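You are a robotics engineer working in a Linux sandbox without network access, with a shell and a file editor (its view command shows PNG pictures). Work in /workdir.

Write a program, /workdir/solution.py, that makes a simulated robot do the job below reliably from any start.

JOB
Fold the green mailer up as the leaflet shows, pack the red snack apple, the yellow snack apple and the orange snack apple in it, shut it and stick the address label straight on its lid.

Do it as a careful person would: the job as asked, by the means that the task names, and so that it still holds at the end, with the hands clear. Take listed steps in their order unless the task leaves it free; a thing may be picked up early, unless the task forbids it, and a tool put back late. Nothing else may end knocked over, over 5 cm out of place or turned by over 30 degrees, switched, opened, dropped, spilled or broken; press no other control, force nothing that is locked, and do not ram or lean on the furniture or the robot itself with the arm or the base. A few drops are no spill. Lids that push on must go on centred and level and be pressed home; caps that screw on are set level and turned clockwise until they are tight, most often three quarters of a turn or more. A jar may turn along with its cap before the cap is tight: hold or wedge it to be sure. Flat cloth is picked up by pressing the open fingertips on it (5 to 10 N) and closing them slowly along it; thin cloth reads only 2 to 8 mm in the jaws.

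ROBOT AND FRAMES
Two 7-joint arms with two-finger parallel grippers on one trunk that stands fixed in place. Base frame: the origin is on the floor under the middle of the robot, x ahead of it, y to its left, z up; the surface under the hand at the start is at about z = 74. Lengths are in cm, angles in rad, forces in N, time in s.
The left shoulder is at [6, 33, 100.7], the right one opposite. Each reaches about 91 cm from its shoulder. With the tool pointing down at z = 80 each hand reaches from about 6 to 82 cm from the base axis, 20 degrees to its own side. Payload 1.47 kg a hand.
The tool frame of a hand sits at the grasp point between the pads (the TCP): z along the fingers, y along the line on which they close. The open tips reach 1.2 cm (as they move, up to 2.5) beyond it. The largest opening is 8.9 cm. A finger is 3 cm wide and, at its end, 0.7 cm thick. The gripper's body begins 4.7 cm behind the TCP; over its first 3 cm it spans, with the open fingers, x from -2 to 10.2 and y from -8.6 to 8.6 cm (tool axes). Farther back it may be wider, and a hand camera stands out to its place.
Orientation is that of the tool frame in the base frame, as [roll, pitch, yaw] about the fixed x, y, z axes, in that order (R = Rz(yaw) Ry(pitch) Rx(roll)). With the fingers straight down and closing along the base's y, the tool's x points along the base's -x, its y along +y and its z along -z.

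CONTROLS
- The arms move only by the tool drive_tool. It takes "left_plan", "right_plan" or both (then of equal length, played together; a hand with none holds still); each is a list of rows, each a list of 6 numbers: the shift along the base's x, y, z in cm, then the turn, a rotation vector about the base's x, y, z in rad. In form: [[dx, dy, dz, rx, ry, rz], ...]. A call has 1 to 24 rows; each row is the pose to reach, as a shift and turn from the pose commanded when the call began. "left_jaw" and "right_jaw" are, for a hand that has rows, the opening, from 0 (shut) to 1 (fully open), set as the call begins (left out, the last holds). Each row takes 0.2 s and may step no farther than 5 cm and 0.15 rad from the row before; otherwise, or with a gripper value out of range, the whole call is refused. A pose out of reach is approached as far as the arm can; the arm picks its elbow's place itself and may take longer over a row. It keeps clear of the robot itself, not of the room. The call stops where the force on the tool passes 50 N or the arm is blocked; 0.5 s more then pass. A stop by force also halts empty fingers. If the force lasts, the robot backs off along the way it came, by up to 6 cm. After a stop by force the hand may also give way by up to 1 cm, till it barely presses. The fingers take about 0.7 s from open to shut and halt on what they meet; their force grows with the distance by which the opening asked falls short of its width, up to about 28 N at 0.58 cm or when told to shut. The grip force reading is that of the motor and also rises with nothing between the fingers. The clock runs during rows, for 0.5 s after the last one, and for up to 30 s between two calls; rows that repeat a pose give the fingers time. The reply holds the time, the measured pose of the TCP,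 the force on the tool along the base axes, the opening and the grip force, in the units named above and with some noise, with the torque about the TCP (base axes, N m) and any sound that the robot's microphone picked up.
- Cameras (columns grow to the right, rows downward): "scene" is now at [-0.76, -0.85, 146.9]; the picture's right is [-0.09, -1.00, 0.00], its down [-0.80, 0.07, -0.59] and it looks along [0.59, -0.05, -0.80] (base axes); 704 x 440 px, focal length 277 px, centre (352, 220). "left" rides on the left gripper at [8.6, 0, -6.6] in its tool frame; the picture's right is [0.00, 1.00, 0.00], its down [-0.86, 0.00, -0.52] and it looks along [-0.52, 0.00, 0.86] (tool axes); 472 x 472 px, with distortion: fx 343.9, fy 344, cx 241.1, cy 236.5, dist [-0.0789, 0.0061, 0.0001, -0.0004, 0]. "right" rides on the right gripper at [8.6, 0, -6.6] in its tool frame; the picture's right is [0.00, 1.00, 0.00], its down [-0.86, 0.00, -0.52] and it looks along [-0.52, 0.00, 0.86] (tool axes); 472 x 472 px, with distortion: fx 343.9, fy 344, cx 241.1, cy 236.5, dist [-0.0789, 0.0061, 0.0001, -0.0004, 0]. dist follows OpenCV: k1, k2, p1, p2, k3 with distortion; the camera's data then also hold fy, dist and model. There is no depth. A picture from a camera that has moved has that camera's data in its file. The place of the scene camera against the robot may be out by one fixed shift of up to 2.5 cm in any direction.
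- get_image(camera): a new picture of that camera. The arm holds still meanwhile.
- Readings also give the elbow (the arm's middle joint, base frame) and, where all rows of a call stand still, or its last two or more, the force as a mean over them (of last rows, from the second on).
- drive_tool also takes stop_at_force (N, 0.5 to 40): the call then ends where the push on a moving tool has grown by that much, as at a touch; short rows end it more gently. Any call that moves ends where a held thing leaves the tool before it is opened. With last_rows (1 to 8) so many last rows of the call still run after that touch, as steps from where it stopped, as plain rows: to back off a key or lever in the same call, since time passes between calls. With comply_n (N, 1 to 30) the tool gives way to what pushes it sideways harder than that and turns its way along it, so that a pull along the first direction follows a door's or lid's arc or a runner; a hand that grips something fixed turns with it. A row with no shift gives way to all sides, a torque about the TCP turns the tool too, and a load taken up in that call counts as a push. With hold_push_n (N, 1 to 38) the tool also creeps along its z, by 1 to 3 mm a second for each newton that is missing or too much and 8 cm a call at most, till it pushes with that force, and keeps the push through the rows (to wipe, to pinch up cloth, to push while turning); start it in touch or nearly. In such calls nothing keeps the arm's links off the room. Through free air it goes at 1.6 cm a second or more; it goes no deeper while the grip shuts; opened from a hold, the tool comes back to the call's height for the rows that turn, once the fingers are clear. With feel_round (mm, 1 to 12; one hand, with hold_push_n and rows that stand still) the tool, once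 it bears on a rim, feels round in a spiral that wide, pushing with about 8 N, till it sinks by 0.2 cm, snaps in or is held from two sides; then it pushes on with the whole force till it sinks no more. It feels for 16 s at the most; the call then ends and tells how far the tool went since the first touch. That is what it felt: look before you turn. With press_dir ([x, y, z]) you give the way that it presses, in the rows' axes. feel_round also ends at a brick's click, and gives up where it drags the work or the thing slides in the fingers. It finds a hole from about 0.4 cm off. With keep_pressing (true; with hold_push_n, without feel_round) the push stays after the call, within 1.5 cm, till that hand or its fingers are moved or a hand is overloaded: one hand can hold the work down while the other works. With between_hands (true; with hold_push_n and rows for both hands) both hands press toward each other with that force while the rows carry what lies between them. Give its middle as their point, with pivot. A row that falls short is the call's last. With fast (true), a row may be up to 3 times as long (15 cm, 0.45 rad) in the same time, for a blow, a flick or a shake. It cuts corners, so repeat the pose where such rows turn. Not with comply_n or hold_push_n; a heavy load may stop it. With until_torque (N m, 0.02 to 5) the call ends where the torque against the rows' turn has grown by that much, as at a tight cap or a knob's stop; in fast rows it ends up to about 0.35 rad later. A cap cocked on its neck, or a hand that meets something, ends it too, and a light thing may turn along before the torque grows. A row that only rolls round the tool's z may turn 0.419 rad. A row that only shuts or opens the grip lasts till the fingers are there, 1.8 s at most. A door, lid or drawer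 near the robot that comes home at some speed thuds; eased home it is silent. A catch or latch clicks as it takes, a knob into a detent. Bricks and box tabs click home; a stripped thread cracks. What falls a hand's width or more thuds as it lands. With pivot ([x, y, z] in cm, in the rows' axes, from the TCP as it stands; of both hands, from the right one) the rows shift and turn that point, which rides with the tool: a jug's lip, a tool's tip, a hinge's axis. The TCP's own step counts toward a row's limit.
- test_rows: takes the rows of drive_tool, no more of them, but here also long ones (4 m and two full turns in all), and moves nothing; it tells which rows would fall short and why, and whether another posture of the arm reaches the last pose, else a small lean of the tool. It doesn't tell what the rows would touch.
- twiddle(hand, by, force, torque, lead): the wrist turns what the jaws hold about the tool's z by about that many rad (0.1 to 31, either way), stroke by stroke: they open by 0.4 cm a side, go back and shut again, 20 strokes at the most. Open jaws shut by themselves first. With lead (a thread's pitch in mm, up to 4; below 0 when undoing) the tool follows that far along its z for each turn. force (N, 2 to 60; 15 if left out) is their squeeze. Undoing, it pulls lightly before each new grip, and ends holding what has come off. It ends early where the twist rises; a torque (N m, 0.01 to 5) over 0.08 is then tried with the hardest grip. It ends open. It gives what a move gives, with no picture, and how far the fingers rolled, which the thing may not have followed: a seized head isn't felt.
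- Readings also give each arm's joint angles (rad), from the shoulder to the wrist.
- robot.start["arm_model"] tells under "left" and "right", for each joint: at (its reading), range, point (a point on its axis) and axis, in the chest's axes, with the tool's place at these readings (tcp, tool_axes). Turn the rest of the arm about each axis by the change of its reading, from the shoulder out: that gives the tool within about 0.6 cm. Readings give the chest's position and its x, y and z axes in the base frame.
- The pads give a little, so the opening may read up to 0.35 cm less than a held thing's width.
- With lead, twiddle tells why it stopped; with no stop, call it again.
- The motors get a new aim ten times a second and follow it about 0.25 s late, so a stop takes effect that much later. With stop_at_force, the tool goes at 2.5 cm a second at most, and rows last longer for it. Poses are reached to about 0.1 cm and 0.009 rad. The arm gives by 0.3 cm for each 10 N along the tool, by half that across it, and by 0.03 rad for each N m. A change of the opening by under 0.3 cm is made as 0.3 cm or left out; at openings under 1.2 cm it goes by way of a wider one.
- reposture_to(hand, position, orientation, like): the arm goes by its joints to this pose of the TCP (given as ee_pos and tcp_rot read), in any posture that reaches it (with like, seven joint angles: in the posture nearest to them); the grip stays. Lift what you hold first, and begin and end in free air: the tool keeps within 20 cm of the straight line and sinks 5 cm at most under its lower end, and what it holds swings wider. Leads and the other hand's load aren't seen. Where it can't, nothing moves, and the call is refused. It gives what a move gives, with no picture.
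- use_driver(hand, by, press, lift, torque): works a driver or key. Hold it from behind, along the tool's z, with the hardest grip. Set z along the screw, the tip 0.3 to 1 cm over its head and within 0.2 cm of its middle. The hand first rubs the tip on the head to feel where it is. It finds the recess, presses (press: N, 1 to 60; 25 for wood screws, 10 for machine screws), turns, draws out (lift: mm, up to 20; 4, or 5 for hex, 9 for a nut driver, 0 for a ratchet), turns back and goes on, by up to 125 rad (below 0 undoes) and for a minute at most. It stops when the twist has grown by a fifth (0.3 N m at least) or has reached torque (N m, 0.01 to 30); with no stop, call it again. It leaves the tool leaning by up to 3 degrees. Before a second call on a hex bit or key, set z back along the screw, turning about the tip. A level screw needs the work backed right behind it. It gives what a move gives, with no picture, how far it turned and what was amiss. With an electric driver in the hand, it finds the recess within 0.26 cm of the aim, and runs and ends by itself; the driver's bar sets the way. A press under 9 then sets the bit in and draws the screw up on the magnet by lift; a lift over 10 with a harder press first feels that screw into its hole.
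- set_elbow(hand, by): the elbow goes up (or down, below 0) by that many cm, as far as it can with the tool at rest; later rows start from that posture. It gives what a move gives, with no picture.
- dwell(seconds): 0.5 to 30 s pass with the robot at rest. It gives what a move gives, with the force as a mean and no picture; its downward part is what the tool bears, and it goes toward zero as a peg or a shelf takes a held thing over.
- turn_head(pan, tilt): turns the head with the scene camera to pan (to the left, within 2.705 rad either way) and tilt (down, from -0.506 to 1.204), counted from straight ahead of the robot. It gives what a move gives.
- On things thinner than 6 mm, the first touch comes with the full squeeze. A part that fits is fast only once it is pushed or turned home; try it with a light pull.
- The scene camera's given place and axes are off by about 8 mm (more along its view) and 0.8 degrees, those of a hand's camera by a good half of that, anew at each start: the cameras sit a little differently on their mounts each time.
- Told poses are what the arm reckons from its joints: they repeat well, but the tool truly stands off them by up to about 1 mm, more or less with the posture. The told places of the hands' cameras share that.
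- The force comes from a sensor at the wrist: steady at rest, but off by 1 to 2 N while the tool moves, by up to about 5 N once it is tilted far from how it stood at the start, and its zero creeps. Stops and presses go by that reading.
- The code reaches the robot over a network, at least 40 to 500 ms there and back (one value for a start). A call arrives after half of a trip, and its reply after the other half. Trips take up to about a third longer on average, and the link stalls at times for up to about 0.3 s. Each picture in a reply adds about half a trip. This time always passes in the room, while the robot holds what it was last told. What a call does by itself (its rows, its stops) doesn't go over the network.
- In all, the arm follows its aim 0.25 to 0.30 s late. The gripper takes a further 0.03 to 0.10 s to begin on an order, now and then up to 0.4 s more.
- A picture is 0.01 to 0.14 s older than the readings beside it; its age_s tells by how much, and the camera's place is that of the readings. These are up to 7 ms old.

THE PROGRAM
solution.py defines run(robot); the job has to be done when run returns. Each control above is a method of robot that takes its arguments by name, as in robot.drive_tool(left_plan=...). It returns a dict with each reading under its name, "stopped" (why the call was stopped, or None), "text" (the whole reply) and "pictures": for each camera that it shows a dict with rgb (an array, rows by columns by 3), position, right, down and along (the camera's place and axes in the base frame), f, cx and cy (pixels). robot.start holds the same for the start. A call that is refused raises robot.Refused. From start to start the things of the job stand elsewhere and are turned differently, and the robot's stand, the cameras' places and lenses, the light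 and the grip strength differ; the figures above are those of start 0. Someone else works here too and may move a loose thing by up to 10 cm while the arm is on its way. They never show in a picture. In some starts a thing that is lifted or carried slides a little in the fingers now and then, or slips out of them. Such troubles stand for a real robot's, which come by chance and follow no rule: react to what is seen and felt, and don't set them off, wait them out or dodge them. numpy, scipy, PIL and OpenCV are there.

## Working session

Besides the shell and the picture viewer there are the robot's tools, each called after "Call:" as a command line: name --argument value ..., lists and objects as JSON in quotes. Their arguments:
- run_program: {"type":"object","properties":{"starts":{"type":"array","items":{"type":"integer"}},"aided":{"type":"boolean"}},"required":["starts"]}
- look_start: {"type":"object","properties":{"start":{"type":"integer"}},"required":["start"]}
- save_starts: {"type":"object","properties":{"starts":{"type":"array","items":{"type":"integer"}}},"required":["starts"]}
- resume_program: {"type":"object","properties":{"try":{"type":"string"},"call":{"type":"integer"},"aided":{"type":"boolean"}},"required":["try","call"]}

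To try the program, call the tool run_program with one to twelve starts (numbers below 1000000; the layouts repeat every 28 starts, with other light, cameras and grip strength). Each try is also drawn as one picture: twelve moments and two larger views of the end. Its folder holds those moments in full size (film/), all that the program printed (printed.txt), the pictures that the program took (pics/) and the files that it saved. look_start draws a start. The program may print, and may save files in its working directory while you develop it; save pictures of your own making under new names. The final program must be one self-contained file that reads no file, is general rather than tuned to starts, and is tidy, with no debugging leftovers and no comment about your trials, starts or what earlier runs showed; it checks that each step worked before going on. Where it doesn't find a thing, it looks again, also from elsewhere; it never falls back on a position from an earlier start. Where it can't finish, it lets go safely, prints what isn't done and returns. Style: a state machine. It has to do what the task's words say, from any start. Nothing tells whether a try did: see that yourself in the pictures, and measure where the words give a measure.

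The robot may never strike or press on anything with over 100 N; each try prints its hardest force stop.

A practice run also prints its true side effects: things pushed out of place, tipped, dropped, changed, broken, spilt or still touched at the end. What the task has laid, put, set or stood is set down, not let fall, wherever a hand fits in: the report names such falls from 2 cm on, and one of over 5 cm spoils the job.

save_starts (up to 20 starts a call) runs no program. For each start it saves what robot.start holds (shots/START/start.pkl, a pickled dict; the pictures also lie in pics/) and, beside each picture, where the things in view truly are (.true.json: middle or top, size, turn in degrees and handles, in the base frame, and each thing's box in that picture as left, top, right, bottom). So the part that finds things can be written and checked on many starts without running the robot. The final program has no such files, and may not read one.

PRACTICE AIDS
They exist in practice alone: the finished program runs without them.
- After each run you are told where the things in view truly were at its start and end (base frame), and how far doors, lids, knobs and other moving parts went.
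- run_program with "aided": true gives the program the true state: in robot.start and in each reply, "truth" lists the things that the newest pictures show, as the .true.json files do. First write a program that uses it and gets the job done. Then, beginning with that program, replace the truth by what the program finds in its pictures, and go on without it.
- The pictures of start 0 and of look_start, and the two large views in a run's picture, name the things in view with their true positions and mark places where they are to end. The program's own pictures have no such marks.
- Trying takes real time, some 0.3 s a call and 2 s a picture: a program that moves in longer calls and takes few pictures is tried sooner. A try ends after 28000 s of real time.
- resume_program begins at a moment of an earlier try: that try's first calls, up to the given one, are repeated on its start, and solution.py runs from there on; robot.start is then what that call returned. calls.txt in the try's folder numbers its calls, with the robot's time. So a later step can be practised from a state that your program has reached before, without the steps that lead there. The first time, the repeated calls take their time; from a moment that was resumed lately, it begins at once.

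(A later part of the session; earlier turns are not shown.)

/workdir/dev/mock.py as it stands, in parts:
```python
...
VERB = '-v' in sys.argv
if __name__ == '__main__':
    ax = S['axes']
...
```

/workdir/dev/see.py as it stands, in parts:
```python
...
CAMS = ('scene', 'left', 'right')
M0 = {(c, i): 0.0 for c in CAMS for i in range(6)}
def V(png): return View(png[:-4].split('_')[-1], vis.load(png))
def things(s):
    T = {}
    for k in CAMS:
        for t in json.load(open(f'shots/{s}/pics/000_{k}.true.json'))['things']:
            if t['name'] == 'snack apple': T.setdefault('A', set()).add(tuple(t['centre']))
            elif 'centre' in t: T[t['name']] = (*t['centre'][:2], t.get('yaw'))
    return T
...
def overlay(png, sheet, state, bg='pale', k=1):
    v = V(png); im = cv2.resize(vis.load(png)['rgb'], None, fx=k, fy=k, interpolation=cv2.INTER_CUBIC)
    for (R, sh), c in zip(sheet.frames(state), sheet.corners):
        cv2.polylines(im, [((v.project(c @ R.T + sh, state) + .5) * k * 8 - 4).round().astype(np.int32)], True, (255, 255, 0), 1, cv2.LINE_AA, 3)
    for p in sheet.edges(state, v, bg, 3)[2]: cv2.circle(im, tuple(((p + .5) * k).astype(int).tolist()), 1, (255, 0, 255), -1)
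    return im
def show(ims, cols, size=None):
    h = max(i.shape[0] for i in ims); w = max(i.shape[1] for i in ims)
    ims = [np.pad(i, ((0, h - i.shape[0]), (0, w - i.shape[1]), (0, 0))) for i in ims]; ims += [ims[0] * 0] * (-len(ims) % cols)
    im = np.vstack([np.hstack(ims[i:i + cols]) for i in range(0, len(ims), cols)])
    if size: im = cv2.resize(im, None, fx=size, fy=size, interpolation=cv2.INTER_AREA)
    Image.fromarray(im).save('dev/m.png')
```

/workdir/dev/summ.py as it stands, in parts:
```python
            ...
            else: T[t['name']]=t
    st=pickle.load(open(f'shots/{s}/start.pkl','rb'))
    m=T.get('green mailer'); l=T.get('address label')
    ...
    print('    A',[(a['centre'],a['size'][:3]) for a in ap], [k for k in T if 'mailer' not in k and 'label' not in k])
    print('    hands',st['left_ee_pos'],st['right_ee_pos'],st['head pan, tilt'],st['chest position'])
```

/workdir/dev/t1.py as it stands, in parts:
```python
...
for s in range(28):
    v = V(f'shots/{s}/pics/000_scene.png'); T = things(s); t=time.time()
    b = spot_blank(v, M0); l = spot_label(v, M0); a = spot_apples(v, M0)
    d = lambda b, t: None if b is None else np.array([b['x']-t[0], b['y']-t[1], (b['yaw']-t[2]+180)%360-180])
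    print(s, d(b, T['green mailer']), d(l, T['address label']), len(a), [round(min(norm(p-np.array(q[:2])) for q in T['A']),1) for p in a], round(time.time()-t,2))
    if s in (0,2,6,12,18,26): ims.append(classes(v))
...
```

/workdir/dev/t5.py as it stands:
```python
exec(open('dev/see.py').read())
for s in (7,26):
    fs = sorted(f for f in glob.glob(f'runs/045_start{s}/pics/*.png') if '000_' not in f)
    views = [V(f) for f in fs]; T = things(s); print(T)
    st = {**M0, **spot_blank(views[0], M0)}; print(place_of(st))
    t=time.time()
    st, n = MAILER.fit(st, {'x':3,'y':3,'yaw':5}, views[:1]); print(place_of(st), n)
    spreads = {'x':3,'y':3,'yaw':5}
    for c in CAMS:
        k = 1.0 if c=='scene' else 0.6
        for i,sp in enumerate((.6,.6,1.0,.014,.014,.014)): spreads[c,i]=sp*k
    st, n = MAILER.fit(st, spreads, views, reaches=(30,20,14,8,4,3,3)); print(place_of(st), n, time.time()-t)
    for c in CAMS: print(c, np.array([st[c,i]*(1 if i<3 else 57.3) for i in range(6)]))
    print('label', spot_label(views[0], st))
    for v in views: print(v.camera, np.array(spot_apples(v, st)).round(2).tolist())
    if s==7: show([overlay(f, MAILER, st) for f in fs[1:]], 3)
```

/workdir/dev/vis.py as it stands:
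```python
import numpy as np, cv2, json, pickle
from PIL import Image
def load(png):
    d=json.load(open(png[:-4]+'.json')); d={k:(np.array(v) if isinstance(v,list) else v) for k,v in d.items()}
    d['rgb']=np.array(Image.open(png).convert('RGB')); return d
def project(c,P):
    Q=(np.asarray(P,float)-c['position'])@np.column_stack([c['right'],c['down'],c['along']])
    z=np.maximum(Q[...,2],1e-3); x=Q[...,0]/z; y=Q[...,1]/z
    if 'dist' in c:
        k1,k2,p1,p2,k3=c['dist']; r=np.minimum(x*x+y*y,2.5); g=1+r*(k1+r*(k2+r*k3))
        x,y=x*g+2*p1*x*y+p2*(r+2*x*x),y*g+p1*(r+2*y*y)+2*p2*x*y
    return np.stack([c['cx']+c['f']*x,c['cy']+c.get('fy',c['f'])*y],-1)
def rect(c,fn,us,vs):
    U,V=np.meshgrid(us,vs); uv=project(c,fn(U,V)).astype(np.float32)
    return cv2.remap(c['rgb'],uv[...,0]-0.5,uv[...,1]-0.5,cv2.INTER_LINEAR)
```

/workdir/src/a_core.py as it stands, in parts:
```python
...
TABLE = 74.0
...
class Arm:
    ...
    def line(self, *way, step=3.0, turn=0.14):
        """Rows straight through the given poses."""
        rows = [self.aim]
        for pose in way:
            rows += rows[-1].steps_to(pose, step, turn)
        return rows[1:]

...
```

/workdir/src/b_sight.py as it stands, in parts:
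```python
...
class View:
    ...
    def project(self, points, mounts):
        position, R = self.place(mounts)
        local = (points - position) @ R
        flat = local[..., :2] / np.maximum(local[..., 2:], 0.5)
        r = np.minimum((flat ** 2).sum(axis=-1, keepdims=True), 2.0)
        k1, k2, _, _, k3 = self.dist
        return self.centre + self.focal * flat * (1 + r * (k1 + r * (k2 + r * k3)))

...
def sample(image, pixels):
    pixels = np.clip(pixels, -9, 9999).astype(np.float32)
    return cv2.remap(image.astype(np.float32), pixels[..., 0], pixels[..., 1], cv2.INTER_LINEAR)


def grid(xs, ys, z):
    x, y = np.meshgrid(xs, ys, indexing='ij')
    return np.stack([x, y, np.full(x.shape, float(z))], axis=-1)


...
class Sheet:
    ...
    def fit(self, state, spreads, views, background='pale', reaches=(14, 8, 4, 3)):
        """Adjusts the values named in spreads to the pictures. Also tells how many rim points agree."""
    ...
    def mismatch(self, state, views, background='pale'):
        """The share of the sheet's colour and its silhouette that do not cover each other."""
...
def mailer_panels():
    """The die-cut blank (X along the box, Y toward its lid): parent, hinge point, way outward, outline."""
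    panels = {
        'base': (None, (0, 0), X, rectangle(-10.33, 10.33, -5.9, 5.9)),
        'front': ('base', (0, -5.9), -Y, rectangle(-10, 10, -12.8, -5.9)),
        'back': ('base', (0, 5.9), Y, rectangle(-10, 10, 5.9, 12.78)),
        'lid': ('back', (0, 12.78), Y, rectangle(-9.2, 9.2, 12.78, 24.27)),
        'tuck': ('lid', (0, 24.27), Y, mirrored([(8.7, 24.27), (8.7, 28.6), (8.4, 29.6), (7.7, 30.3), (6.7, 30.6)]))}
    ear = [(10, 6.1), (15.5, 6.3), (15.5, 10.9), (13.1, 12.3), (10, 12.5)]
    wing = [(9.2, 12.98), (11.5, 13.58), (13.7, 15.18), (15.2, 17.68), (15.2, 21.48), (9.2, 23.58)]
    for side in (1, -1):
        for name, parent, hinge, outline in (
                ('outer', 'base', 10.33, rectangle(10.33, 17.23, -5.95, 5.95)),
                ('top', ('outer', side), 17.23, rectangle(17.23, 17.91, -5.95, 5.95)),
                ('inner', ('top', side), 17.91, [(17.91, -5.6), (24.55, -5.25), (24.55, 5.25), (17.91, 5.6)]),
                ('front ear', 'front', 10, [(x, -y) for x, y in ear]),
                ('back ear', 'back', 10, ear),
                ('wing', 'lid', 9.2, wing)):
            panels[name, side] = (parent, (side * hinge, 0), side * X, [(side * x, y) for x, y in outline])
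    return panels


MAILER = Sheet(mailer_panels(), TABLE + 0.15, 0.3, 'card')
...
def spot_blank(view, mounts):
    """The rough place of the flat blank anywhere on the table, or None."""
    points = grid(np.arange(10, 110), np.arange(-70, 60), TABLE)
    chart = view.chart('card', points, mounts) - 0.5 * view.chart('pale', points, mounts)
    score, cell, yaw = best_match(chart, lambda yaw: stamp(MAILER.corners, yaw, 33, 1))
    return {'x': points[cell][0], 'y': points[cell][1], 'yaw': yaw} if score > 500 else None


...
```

```bash
cd /workdir && cat > dev/t6.py <<'EOF'
exec(open('dev/see.py').read())
fs = sorted(f for f in glob.glob('runs/045_start7/pics/*.png') if '000_' not in f)
views = [V(f) for f in fs]
st = {**M0, **spot_blank(views[0], M0)}
spreads = {'x':3,'y':3,'yaw':5}
for c in CAMS:
    for i,sp in enumerate((.6,.6,1.0,.014,.014,.014)): spreads[c,i]=sp*(1.0 if c=='scene' else 0.6)
st, n = MAILER.fit(st, spreads, views, reaches=(30,20,14,8,4,3,3))
M = {k: st[k] for k in M0}
def both(**kw): return {(k.replace('_',' '), s): v for k, v in kw.items() for s in (1,-1)}
BOX = dict(front=89, back=90) | both(front_ear=90, back_ear=90, outer=90, top=81, inner=99)
cases = [('036', ['130_scene'], (48.1,-9,-90), dict(front=93, back=52)),
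 ('036', ['151_scene'], (48.1,0,-90), dict(front=85, back=52)|{('front ear',-1):93, ('back ear',-1):95}),
 ('036', ['168_right'], (48.2,0,-90), dict(front=87, back=52)|both(front_ear=92, back_ear=95)),
 ('036', ['252_scene','253_left','254_right'], (48.3,-9,-90), BOX),
 ('043', ['338_scene','337_right'], (48.4,-8.7,-91), BOX|dict(lid=28,tuck=57)|{('wing',1):104,('wing',-1):94}),
 ('043', ['362_scene','363_right','364_left'], (47.9,-8.5,-88), BOX|dict(lid=50,tuck=50)|{('wing',1):103,('wing',-1):94}),
 ]
if __name__=='__main__':
  ims=[]; rng=np.random.default_rng(0)
  for run, pics, (x,y,yaw), ang in cases:
    fs=[f'runs/{run}_start7/pics/{p}.png' for p in pics]; views=[V(f) for f in fs]
    free=[k for k in ('front','back','lid','tuck') if k in ang]
    for k in range(3):
        s0={**M, 'x':x+rng.normal()*.7,'y':y+rng.normal()*.7,'yaw':yaw+rng.normal()*2, **ang}
        for f in free: s0[f]+=rng.normal()*4
        s1,n=MAILER.fit(s0,{'x':1.5,'y':1.5,'yaw':4,**{f:6 for f in free}, 'lid':3} if 'lid' in ang else {'x':1.5,'y':1.5,'yaw':4,**{f:6 for f in free}},views)
        print(pics, np.array([s1['x']-x,s1['y']-y,s1['yaw']-yaw]), {f:round(s1[f]-ang[f],1) for f in free}, n, round(MAILER.mismatch(s1,views),3))
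    ims+=[overlay(f,MAILER,s1)[:, 116:588] if 'scene' in f else overlay(f,MAILER,s1) for f in fs]
  show(ims,4,0.85)
EOF
python3 dev/t6.py
```

```text
['130_scene'] [-0.11  0.15 -0.45] {'front': np.float64(0.4), 'back': np.float64(-2.4)} 203 0.07
['130_scene'] [-0.1   0.15 -0.45] {'front': np.float64(-2.8), 'back': np.float64(-3.3)} 203 0.069
['130_scene'] [-0.11  0.15 -0.48] {'front': np.float64(-0.9), 'back': np.float64(-3.2)} 203 0.069
['151_scene'] [-0.03  0.22 -0.51] {'front': np.float64(1.7), 'back': np.float64(-0.3)} 242 0.092
['151_scene'] [-0.03  0.23 -0.52] {'front': np.float64(1.4), 'back': np.float64(-0.5)} 242 0.091
['151_scene'] [-0.02  0.23 -0.51] {'front': np.float64(-1.7), 'back': np.float64(-1.3)} 242 0.09
['168_right'] [ 0.02  0.35 -0.43] {'front': np.float64(0.6), 'back': np.float64(-0.1)} 86 0.021
['168_right'] [ 0.02  0.32 -0.41] {'front': np.float64(0.5), 'back': np.float64(-0.1)} 86 0.02
['168_right'] [ 0.02  0.42 -0.45] {'front': np.float64(0.9), 'back': np.float64(-0.3)} 87 0.021
['252_scene', '253_left', '254_right'] [-0.21  0.27 -0.43] {'front': np.float64(1.7), 'back': np.float64(0.5)} 429 0.035
['252_scene', '253_left', '254_right'] [-0.21  0.27 -0.44] {'front': np.float64(1.5), 'back': np.float64(0.4)} 423 0.035
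['252_scene', '253_left', '254_right'] [-0.2   0.27 -0.38] {'front': np.float64(1.4), 'back': np.float64(0.4)} 423 0.035
['338_scene', '337_right'] [-0.07  0.35  0.56] {'front': np.float64(-6.7), 'back': np.float64(2.0), 'lid': np.float64(-2.4), 'tuck': np.float64(0.0)} 382 0.029
['338_scene', '337_right'] [-0.11  0.34  0.53] {'front': np.float64(-4.3), 'back': np.float64(1.7), 'lid': np.float64(-2.0), 'tuck': np.float64(-0.2)} 370 0.029
['338_scene', '337_right'] [-0.13  0.35  0.51] {'front': np.float64(3.4), 'back': np.float64(1.4), 'lid': np.float64(-1.7), 'tuck': np.float64(-0.2)} 361 0.034
['362_scene', '363_right', '364_left'] [-0.15  0.07 -0.21] {'front': np.float64(-4.8), 'back': np.float64(0.7), 'lid': np.float64(0.3), 'tuck': np.float64(5.0)} 401 0.031
['362_scene', '363_right', '364_left'] [-0.19  0.06  0.08] {'front': np.float64(6.4), 'back': np.float64(-1.7), 'lid': np.float64(3.3), 'tuck': np.float64(1.2)} 420 0.031
['362_scene', '363_right', '364_left'] [-0.2   0.06  0.06] {'front': np.float64(-4.4), 'back': np.float64(-1.8), 'lid': np.float64(3.6), 'tuck': np.float64(3.9)} 433 0.039
```

View /workdir/dev/m.png

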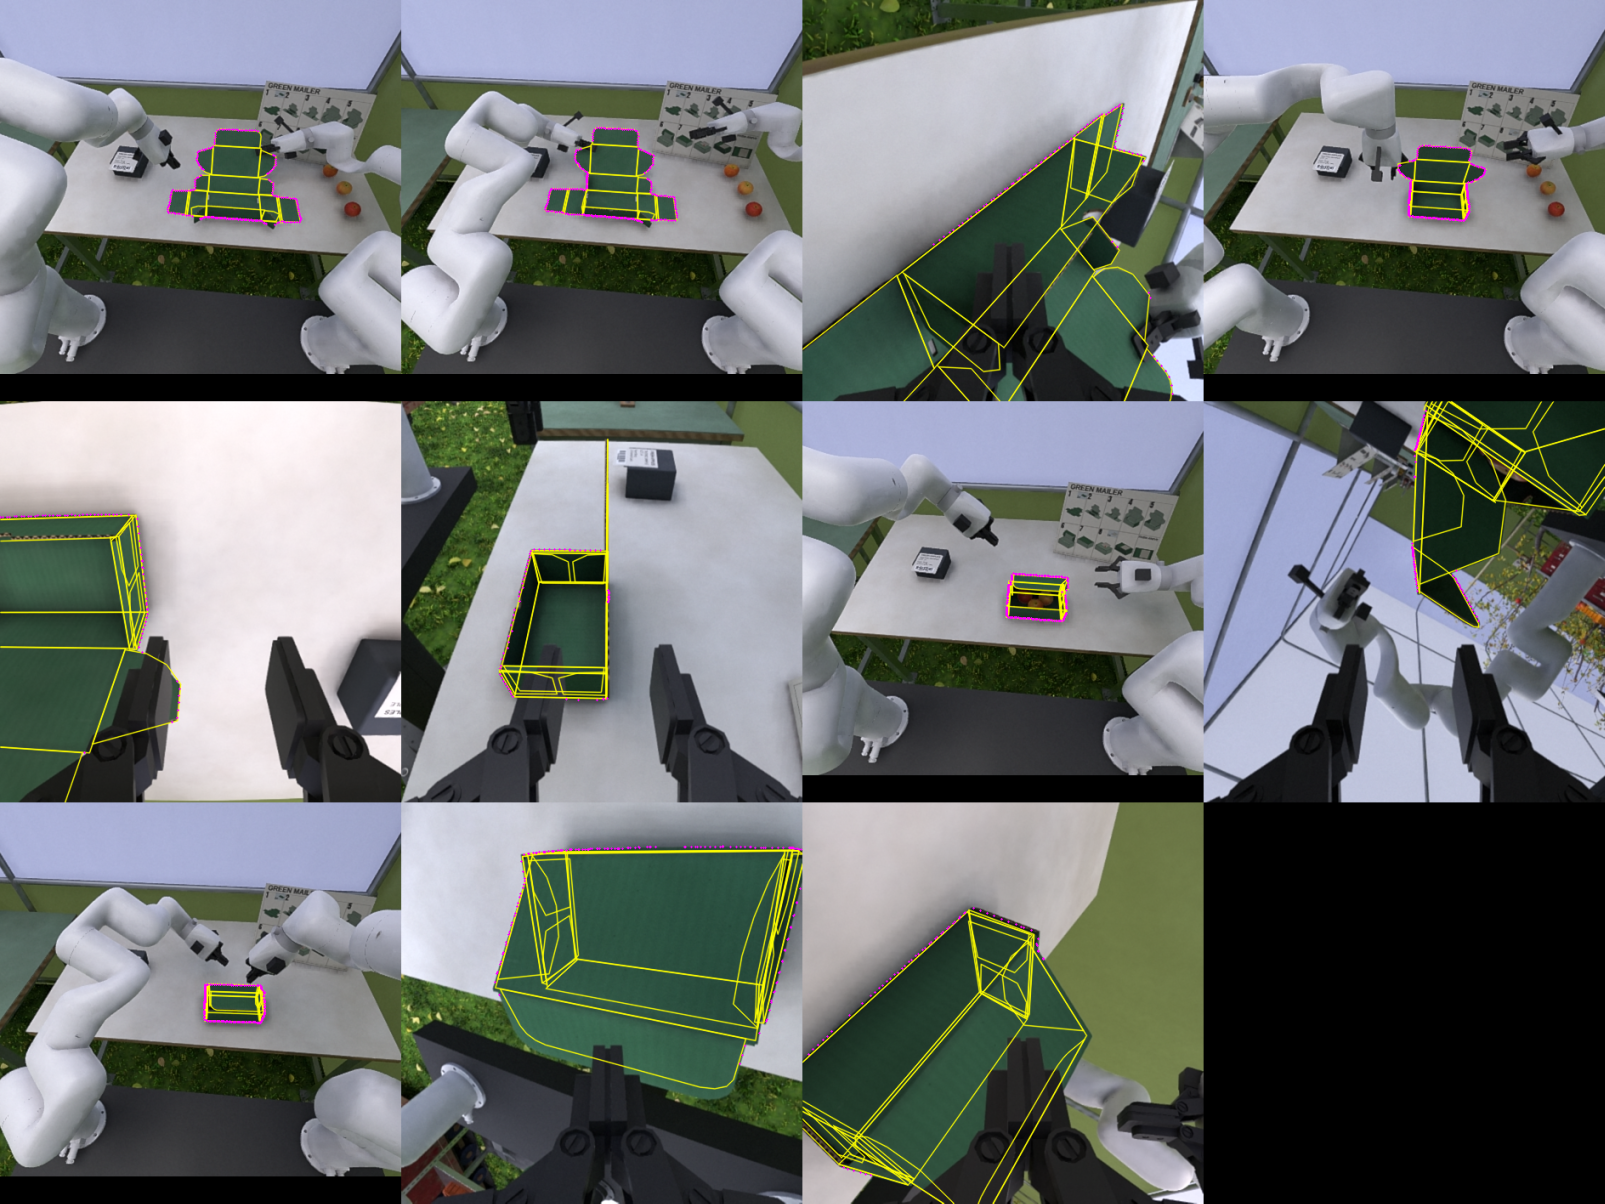

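```bash
cd /workdir && cat > dev/t7.py <<'EOF'
exec(open('dev/see.py').read())
import pickle
ims=[]
for s in range(28):
    T = things(s); st=pickle.load(open(f'shots/{s}/start.pkl','rb'))
    print(s, T['green mailer'], T['address label'], sorted(a[:2] for a in T['A']), 'L',np.round(st['left_ee_pos']).astype(int).tolist(),'R',np.round(st['right_ee_pos']).astype(int).tolist())
    v=V(f'shots/{s}/pics/000_scene.png'); rgb=vis.load(f'shots/{s}/pics/000_scene.png')['rgb']
    P=grid(np.arange(115,15,-0.55),np.arange(85,-90,-0.55),TABLE); px=v.project(P,M0).astype(np.float32)
    im=cv2.remap(rgb,px[...,0],px[...,1],cv2.INTER_LINEAR); cv2.putText(im,str(s),(3,14),0,0.5,(255,0,0),2)
    ims.append(im)
show(ims,5)
EOF
python3 dev/t7.py
```

```text
0 (45.1, -10.2, -107.0) (57.5, 27.6, -112.0) [(42.8, -41.4), (51.9, -41.7), (63.5, -30.9)] L [50, 3, 102] R [48, -44, 99]
1 (55.0, -10.7, -100.0) (62.0, 31.3, -116.0) [(42.9, -32.6), (57.2, -40.8), (78.2, -30.3)] L [39, 3, 107] R [50, -36, 98]
2 (46.7, 5.4, -102.0) (55.3, 37.2, -70.0) [(39.7, -33.9), (56.3, -20.4), (66.0, -25.4)] L [44, 15, 103] R [42, -19, 105]
3 (59.0, -9.3, 42.0) (47.7, 31.8, -108.0) [(48.0, -28.7), (55.5, -49.3), (55.7, -41.2)] L [38, 8, 107] R [44, -41, 108]
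4 (56.2, -4.4, -103.0) (54.7, 29.1, -95.0) [(45.7, -35.6), (65.3, -33.3), (77.6, -27.2)] L [39, 7, 108] R [42, -34, 102]
5 (48.0, 0.6, -100.0) (64.3, 38.0, -124.0) [(39.1, -28.8), (60.8, -19.5), (61.3, -31.2)] L [37, 14, 108] R [45, -23, 101]
6 (50.9, -4.6, -65.0) (59.4, 23.1, -61.0) [(34.2, -29.7), (59.2, -39.6), (64.8, -28.1)] L [39, 4, 106] R [43, -26, 105]
7 (48.4, 3.6, -105.0) (60.8, 35.2, -94.0) [(48.2, -34.5), (61.9, -20.2), (62.7, -37.9)] L [46, 8, 102] R [39, -24, 106]
8 (50.8, 8.8, -95.0) (67.6, 39.3, -124.0) [(42.3, -13.4), (50.6, -23.7), (69.3, -23.0)] L [43, 18, 104] R [43, -17, 105]
9 (54.5, 8.8, -102.0) (60.2, 43.2, -122.0) [(47.5, -33.2), (63.2, -27.5), (69.9, -16.4)] L [42, 20, 105] R [41, -21, 105]
10 (69.5, -5.5, 62.0) (48.1, 32.6, -81.0) [(44.2, -12.8), (49.8, -27.0), (61.6, -42.1)] L [44, 14, 106] R [48, -27, 98]
11 (53.1, -0.6, -66.0) (57.2, 27.8, -81.0) [(52.1, -40.2), (65.2, -32.6), (76.0, -28.3)] L [45, 12, 104] R [45, -35, 102]
12 (56.6, -8.4, -105.0) (65.0, 24.4, -65.0) [(37.6, -35.2), (46.3, -42.3), (63.0, -45.3)] L [46, 8, 103] R [50, -39, 108]
13 (51.3, -2.9, -68.0) (56.7, 40.0, -63.0) [(42.5, -24.5), (71.4, -30.2), (72.8, -17.0)] L [45, 12, 99] R [59, -30, 98]
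14 (50.5, -9.0, -92.0) (48.4, 23.8, -77.0) [(48.9, -54.8), (50.7, -44.4), (61.1, -47.5)] L [50, 0, 108] R [44, -41, 107]
15 (57.3, 5.6, -107.0) (59.8, 41.7, -102.0) [(54.0, -25.6), (74.8, -24.6), (82.1, -15.6)] L [46, 19, 99] R [56, -20, 98]
16 (53.4, -0.9, -107.0) (45.8, 29.1, -68.0) [(44.3, -44.3), (58.2, -43.0), (60.1, -35.2)] L [39, 4, 108] R [38, -26, 109]
17 (49.3, -7.3, -81.0) (50.2, 28.4, -124.0) [(37.4, -34.1), (58.0, -45.2), (67.7, -35.4)] L [52, 1, 102] R [45, -45, 100]
18 (70.0, -12.4, 82.0) (41.8, 11.5, -102.0) [(37.6, -45.4), (52.5, -40.3), (54.7, -51.9)] L [46, -1, 99] R [43, -36, 108]
19 (57.8, -2.2, -83.0) (56.0, 33.3, -73.0) [(47.4, -37.1), (60.3, -39.8), (67.5, -23.2)] L [38, 8, 108] R [37, -28, 108]
20 (46.2, 8.8, -101.0) (37.2, 41.2, -70.0) [(36.9, -24.1), (50.2, -34.6), (60.2, -22.2)] L [42, 19, 102] R [42, -20, 103]
21 (44.4, -6.9, -81.0) (47.7, 37.4, -111.0) [(38.9, -33.6), (46.6, -32.9), (56.2, -36.6)] L [39, 7, 106] R [44, -41, 109]
22 (40.6, 1.0, -107.0) (39.4, 36.9, -106.0) [(41.6, -29.5), (44.9, -41.6), (64.0, -26.2)] L [44, 14, 99] R [45, -32, 101]
23 (51.6, 2.5, -115.0) (61.7, 35.0, -88.0) [(39.2, -26.7), (49.9, -41.9), (66.5, -38.1)] L [38, 9, 106] R [37, -28, 109]
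24 (45.7, -2.2, -62.0) (44.1, 30.5, -75.0) [(33.9, -42.3), (45.1, -45.6), (59.6, -33.3)] L [46, 0, 100] R [41, -40, 103]
25 (48.9, -3.2, -55.0) (47.9, 37.5, -107.0) [(45.4, -44.1), (61.4, -28.0), (70.4, -27.5)] L [54, 15, 98] R [47, -39, 107]
26 (47.5, -12.9, -80.0) (66.7, 29.9, -107.0) [(43.6, -35.5), (54.1, -42.8), (71.3, -25.4)] L [38, 8, 106] R [42, -31, 107]
27 (55.3, -3.5, -82.0) (61.0, 36.3, -95.0) [(44.8, -29.6), (55.2, -37.3), (67.3, -28.5)] L [38, 8, 108] R [39, -25, 109]
```

View /workdir/dev/m.png

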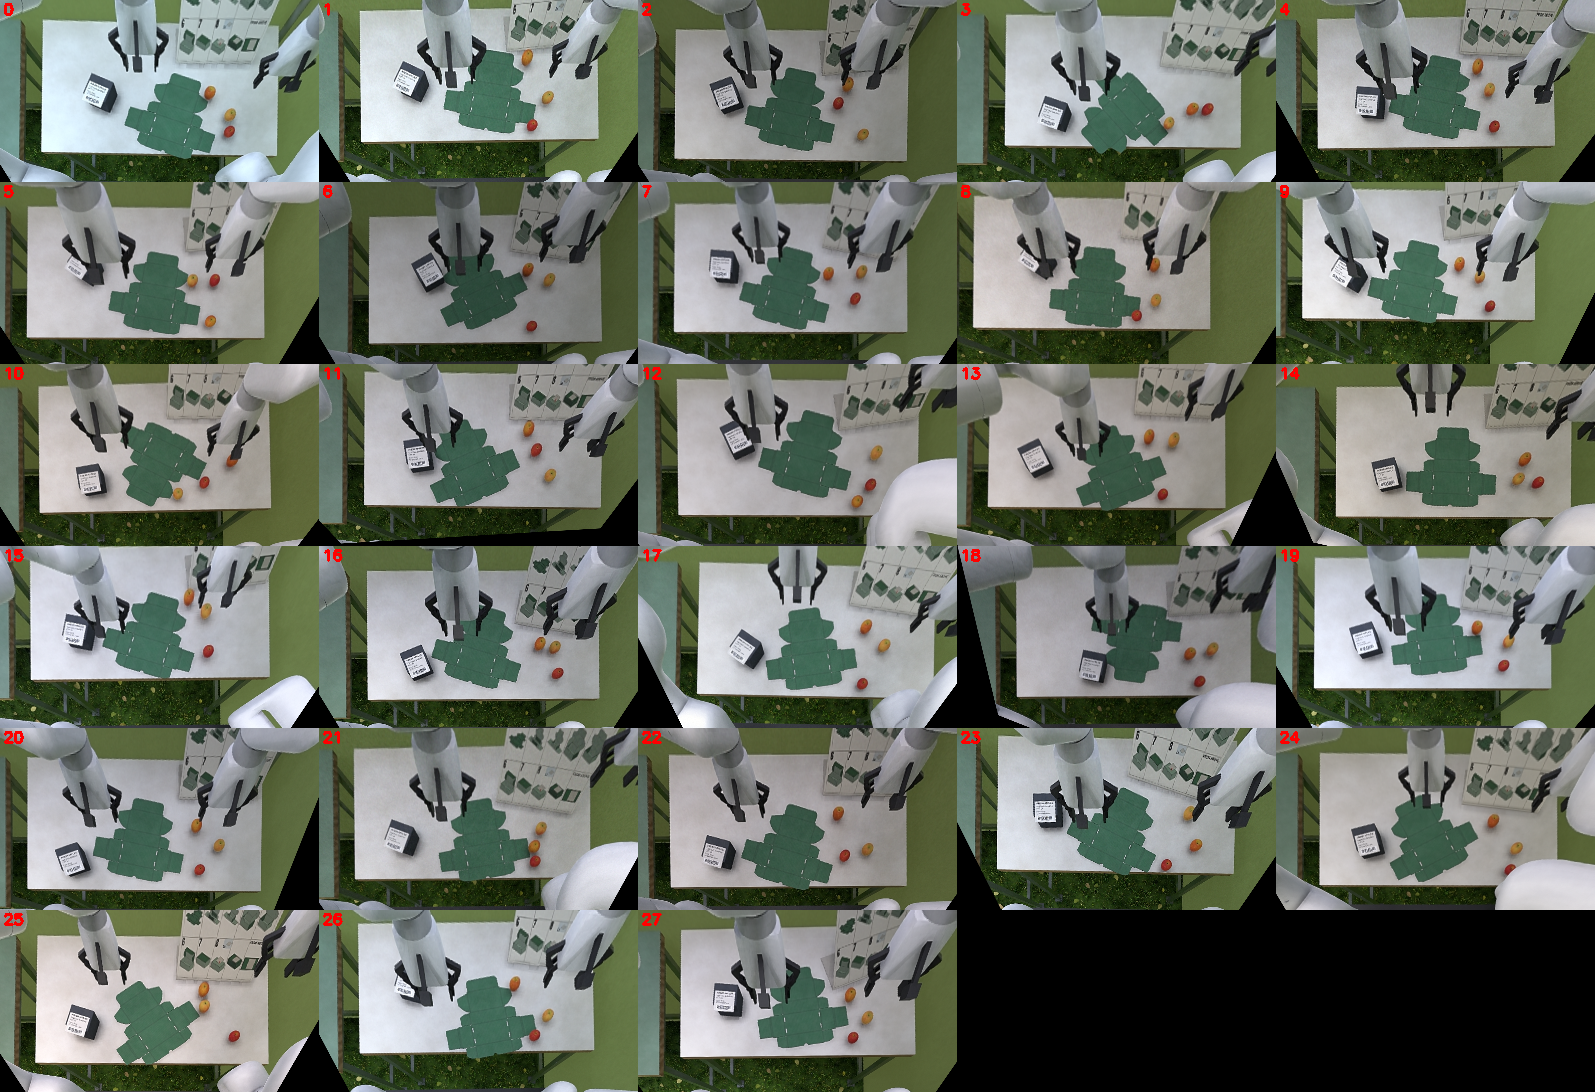

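```bash
cd /workdir && cat > dev/t8.py <<'EOF'
exec(open('dev/see.py').read())
ims=[]
for f in ('runs/045_start7/pics/002_scene.png','runs/045_start18/pics/002_scene.png','runs/045_start12/pics/002_scene.png','runs/045_start26/pics/002_scene.png'):
    v=V(f); im=vis.load(f)['rgb'].copy()
    for y in range(-60,-130,-10):
        p=v.project(np.array([[x,y,0.] for x in range(20,140,5)]),M0); cv2.polylines(im,[p.astype(np.int32)],False,(255,255,0) if y%20 else (255,0,0),1)
    ims.append(im)
show(ims,2)
EOF
python3 dev/t8.py
```

```text
Traceback (most recent call last):
  File "/workdir/dev/t8.py", line 4, in <module>
    v=V(f); im=vis.load(f)['rgb'].copy()
  File "<string>", line 8, in V
  File "/workdir/dev/vis.py", line 4, in load
    d=json.load(open(png[:-4]+'.json')); d={k:(np.array(v) if isinstance(v,list) else v) for k,v in d.items()}
                ~~~~^^^^^^^^^^^^^^^^^^
FileNotFoundError: [Errno 2] No such file or directory: 'runs/045_start18/pics/002_scene.json'
```

View /workdir/dev/m.png

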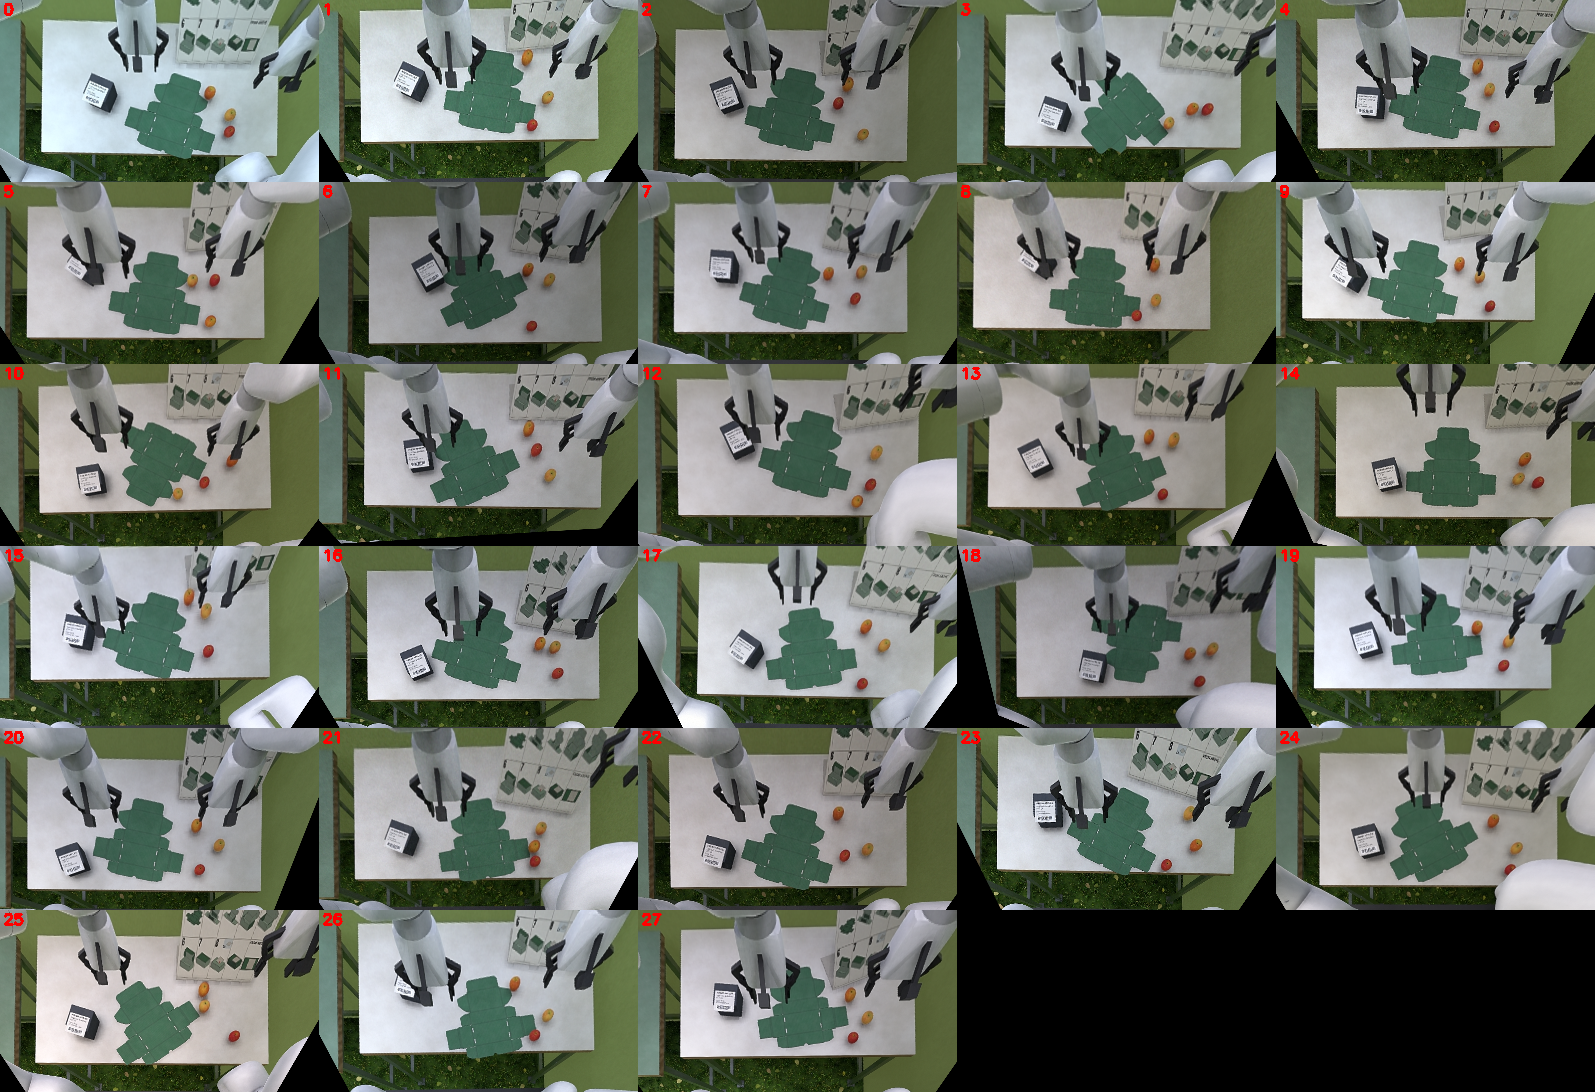

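```bash
cd /workdir && cat > dev/t8.py <<'EOF'
exec(open('dev/see.py').read())
ims=[]
for s in (7,18,12,26):
    f=sorted(glob.glob(f'runs/045_start{s}/pics/*scene.png'))[-1]
    v=V(f); im=vis.load(f)['rgb'].copy()
    for y in range(-60,-130,-10):
        p=v.project(np.array([[x,y,0.] for x in range(20,140,5)]),M0); cv2.polylines(im,[p.astype(np.int32)],False,(255,255,0) if y%20 else (255,0,0),1)
    ims.append(im)
show(ims,2)
EOF
python3 dev/t8.py
```

```text
(no output)
```

View /workdir/dev/m.png

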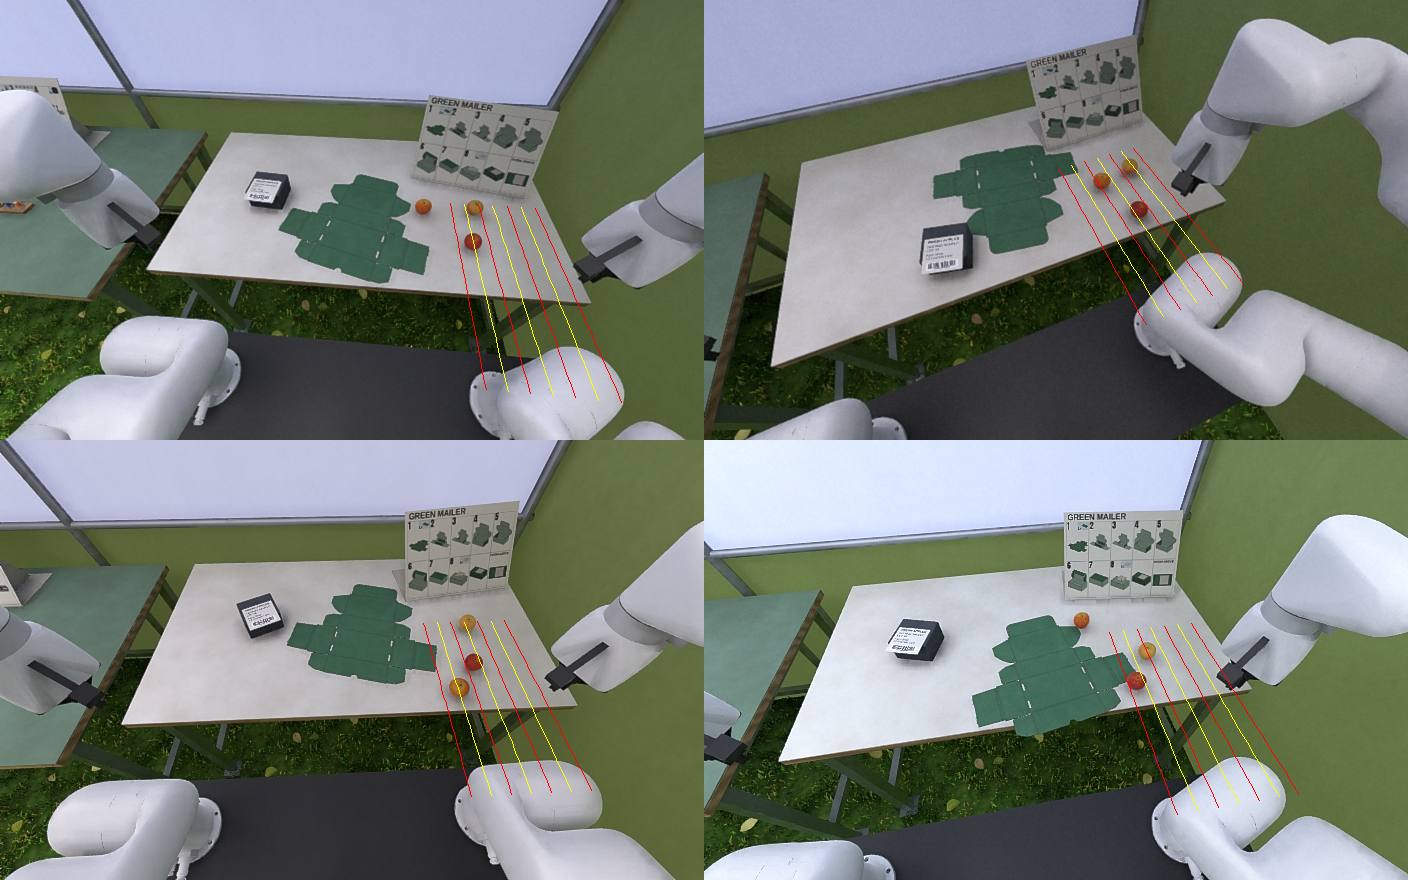

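```bash
cd /workdir && cat > dev/t9.py <<'EOF'
exec(open('dev/see.py').read())
ims=[]
for s in (7,18,12,26,2,22):
    f=(sorted(glob.glob(f'runs/045_start{s}/pics/*scene.png')) or [f'shots/{s}/pics/000_scene.png'])[-1]
    v=V(f); rgb=vis.load(f)['rgb']
    P=grid(np.arange(110,20,-0.25),np.arange(30,-85,-0.25),TABLE); px=v.project(P,M0).astype(np.float32)
    im=cv2.remap(rgb,px[...,0],px[...,1],cv2.INTER_LINEAR)
    lv=cv2.GaussianBlur(v.level,(0,0),0.8)
    g=np.hypot(cv2.Sobel(lv,-1,1,0),cv2.Sobel(lv,-1,0,1))/8/lv
    plain=v.colours['pale']&(g<0.02)
    m=sample(plain,px)>0.5
    n,lab,stt,_=cv2.connectedComponentsWithStats(cv2.morphologyEx(m.astype(np.uint8),cv2.MORPH_OPEN,np.ones((7,7),np.uint8)))
    top=lab==1+stt[1:,4].argmax()
    im[top]=im[top]*np.array([.7,.7,1])
    for x in range(30,110,10): cv2.line(im,(0,(110-x)*4),(8,(110-x)*4),(255,255,0)); cv2.putText(im,str(x),(10,(110-x)*4+4),0,0.35,(255,0,0))
    for y in range(-80,30,20): cv2.putText(im,str(y),((30-y)*4-10,355),0,0.35,(255,255,0))
    ims.append(im)
show(ims,3)
EOF
python3 dev/t9.py
```

```text
(no output)
```

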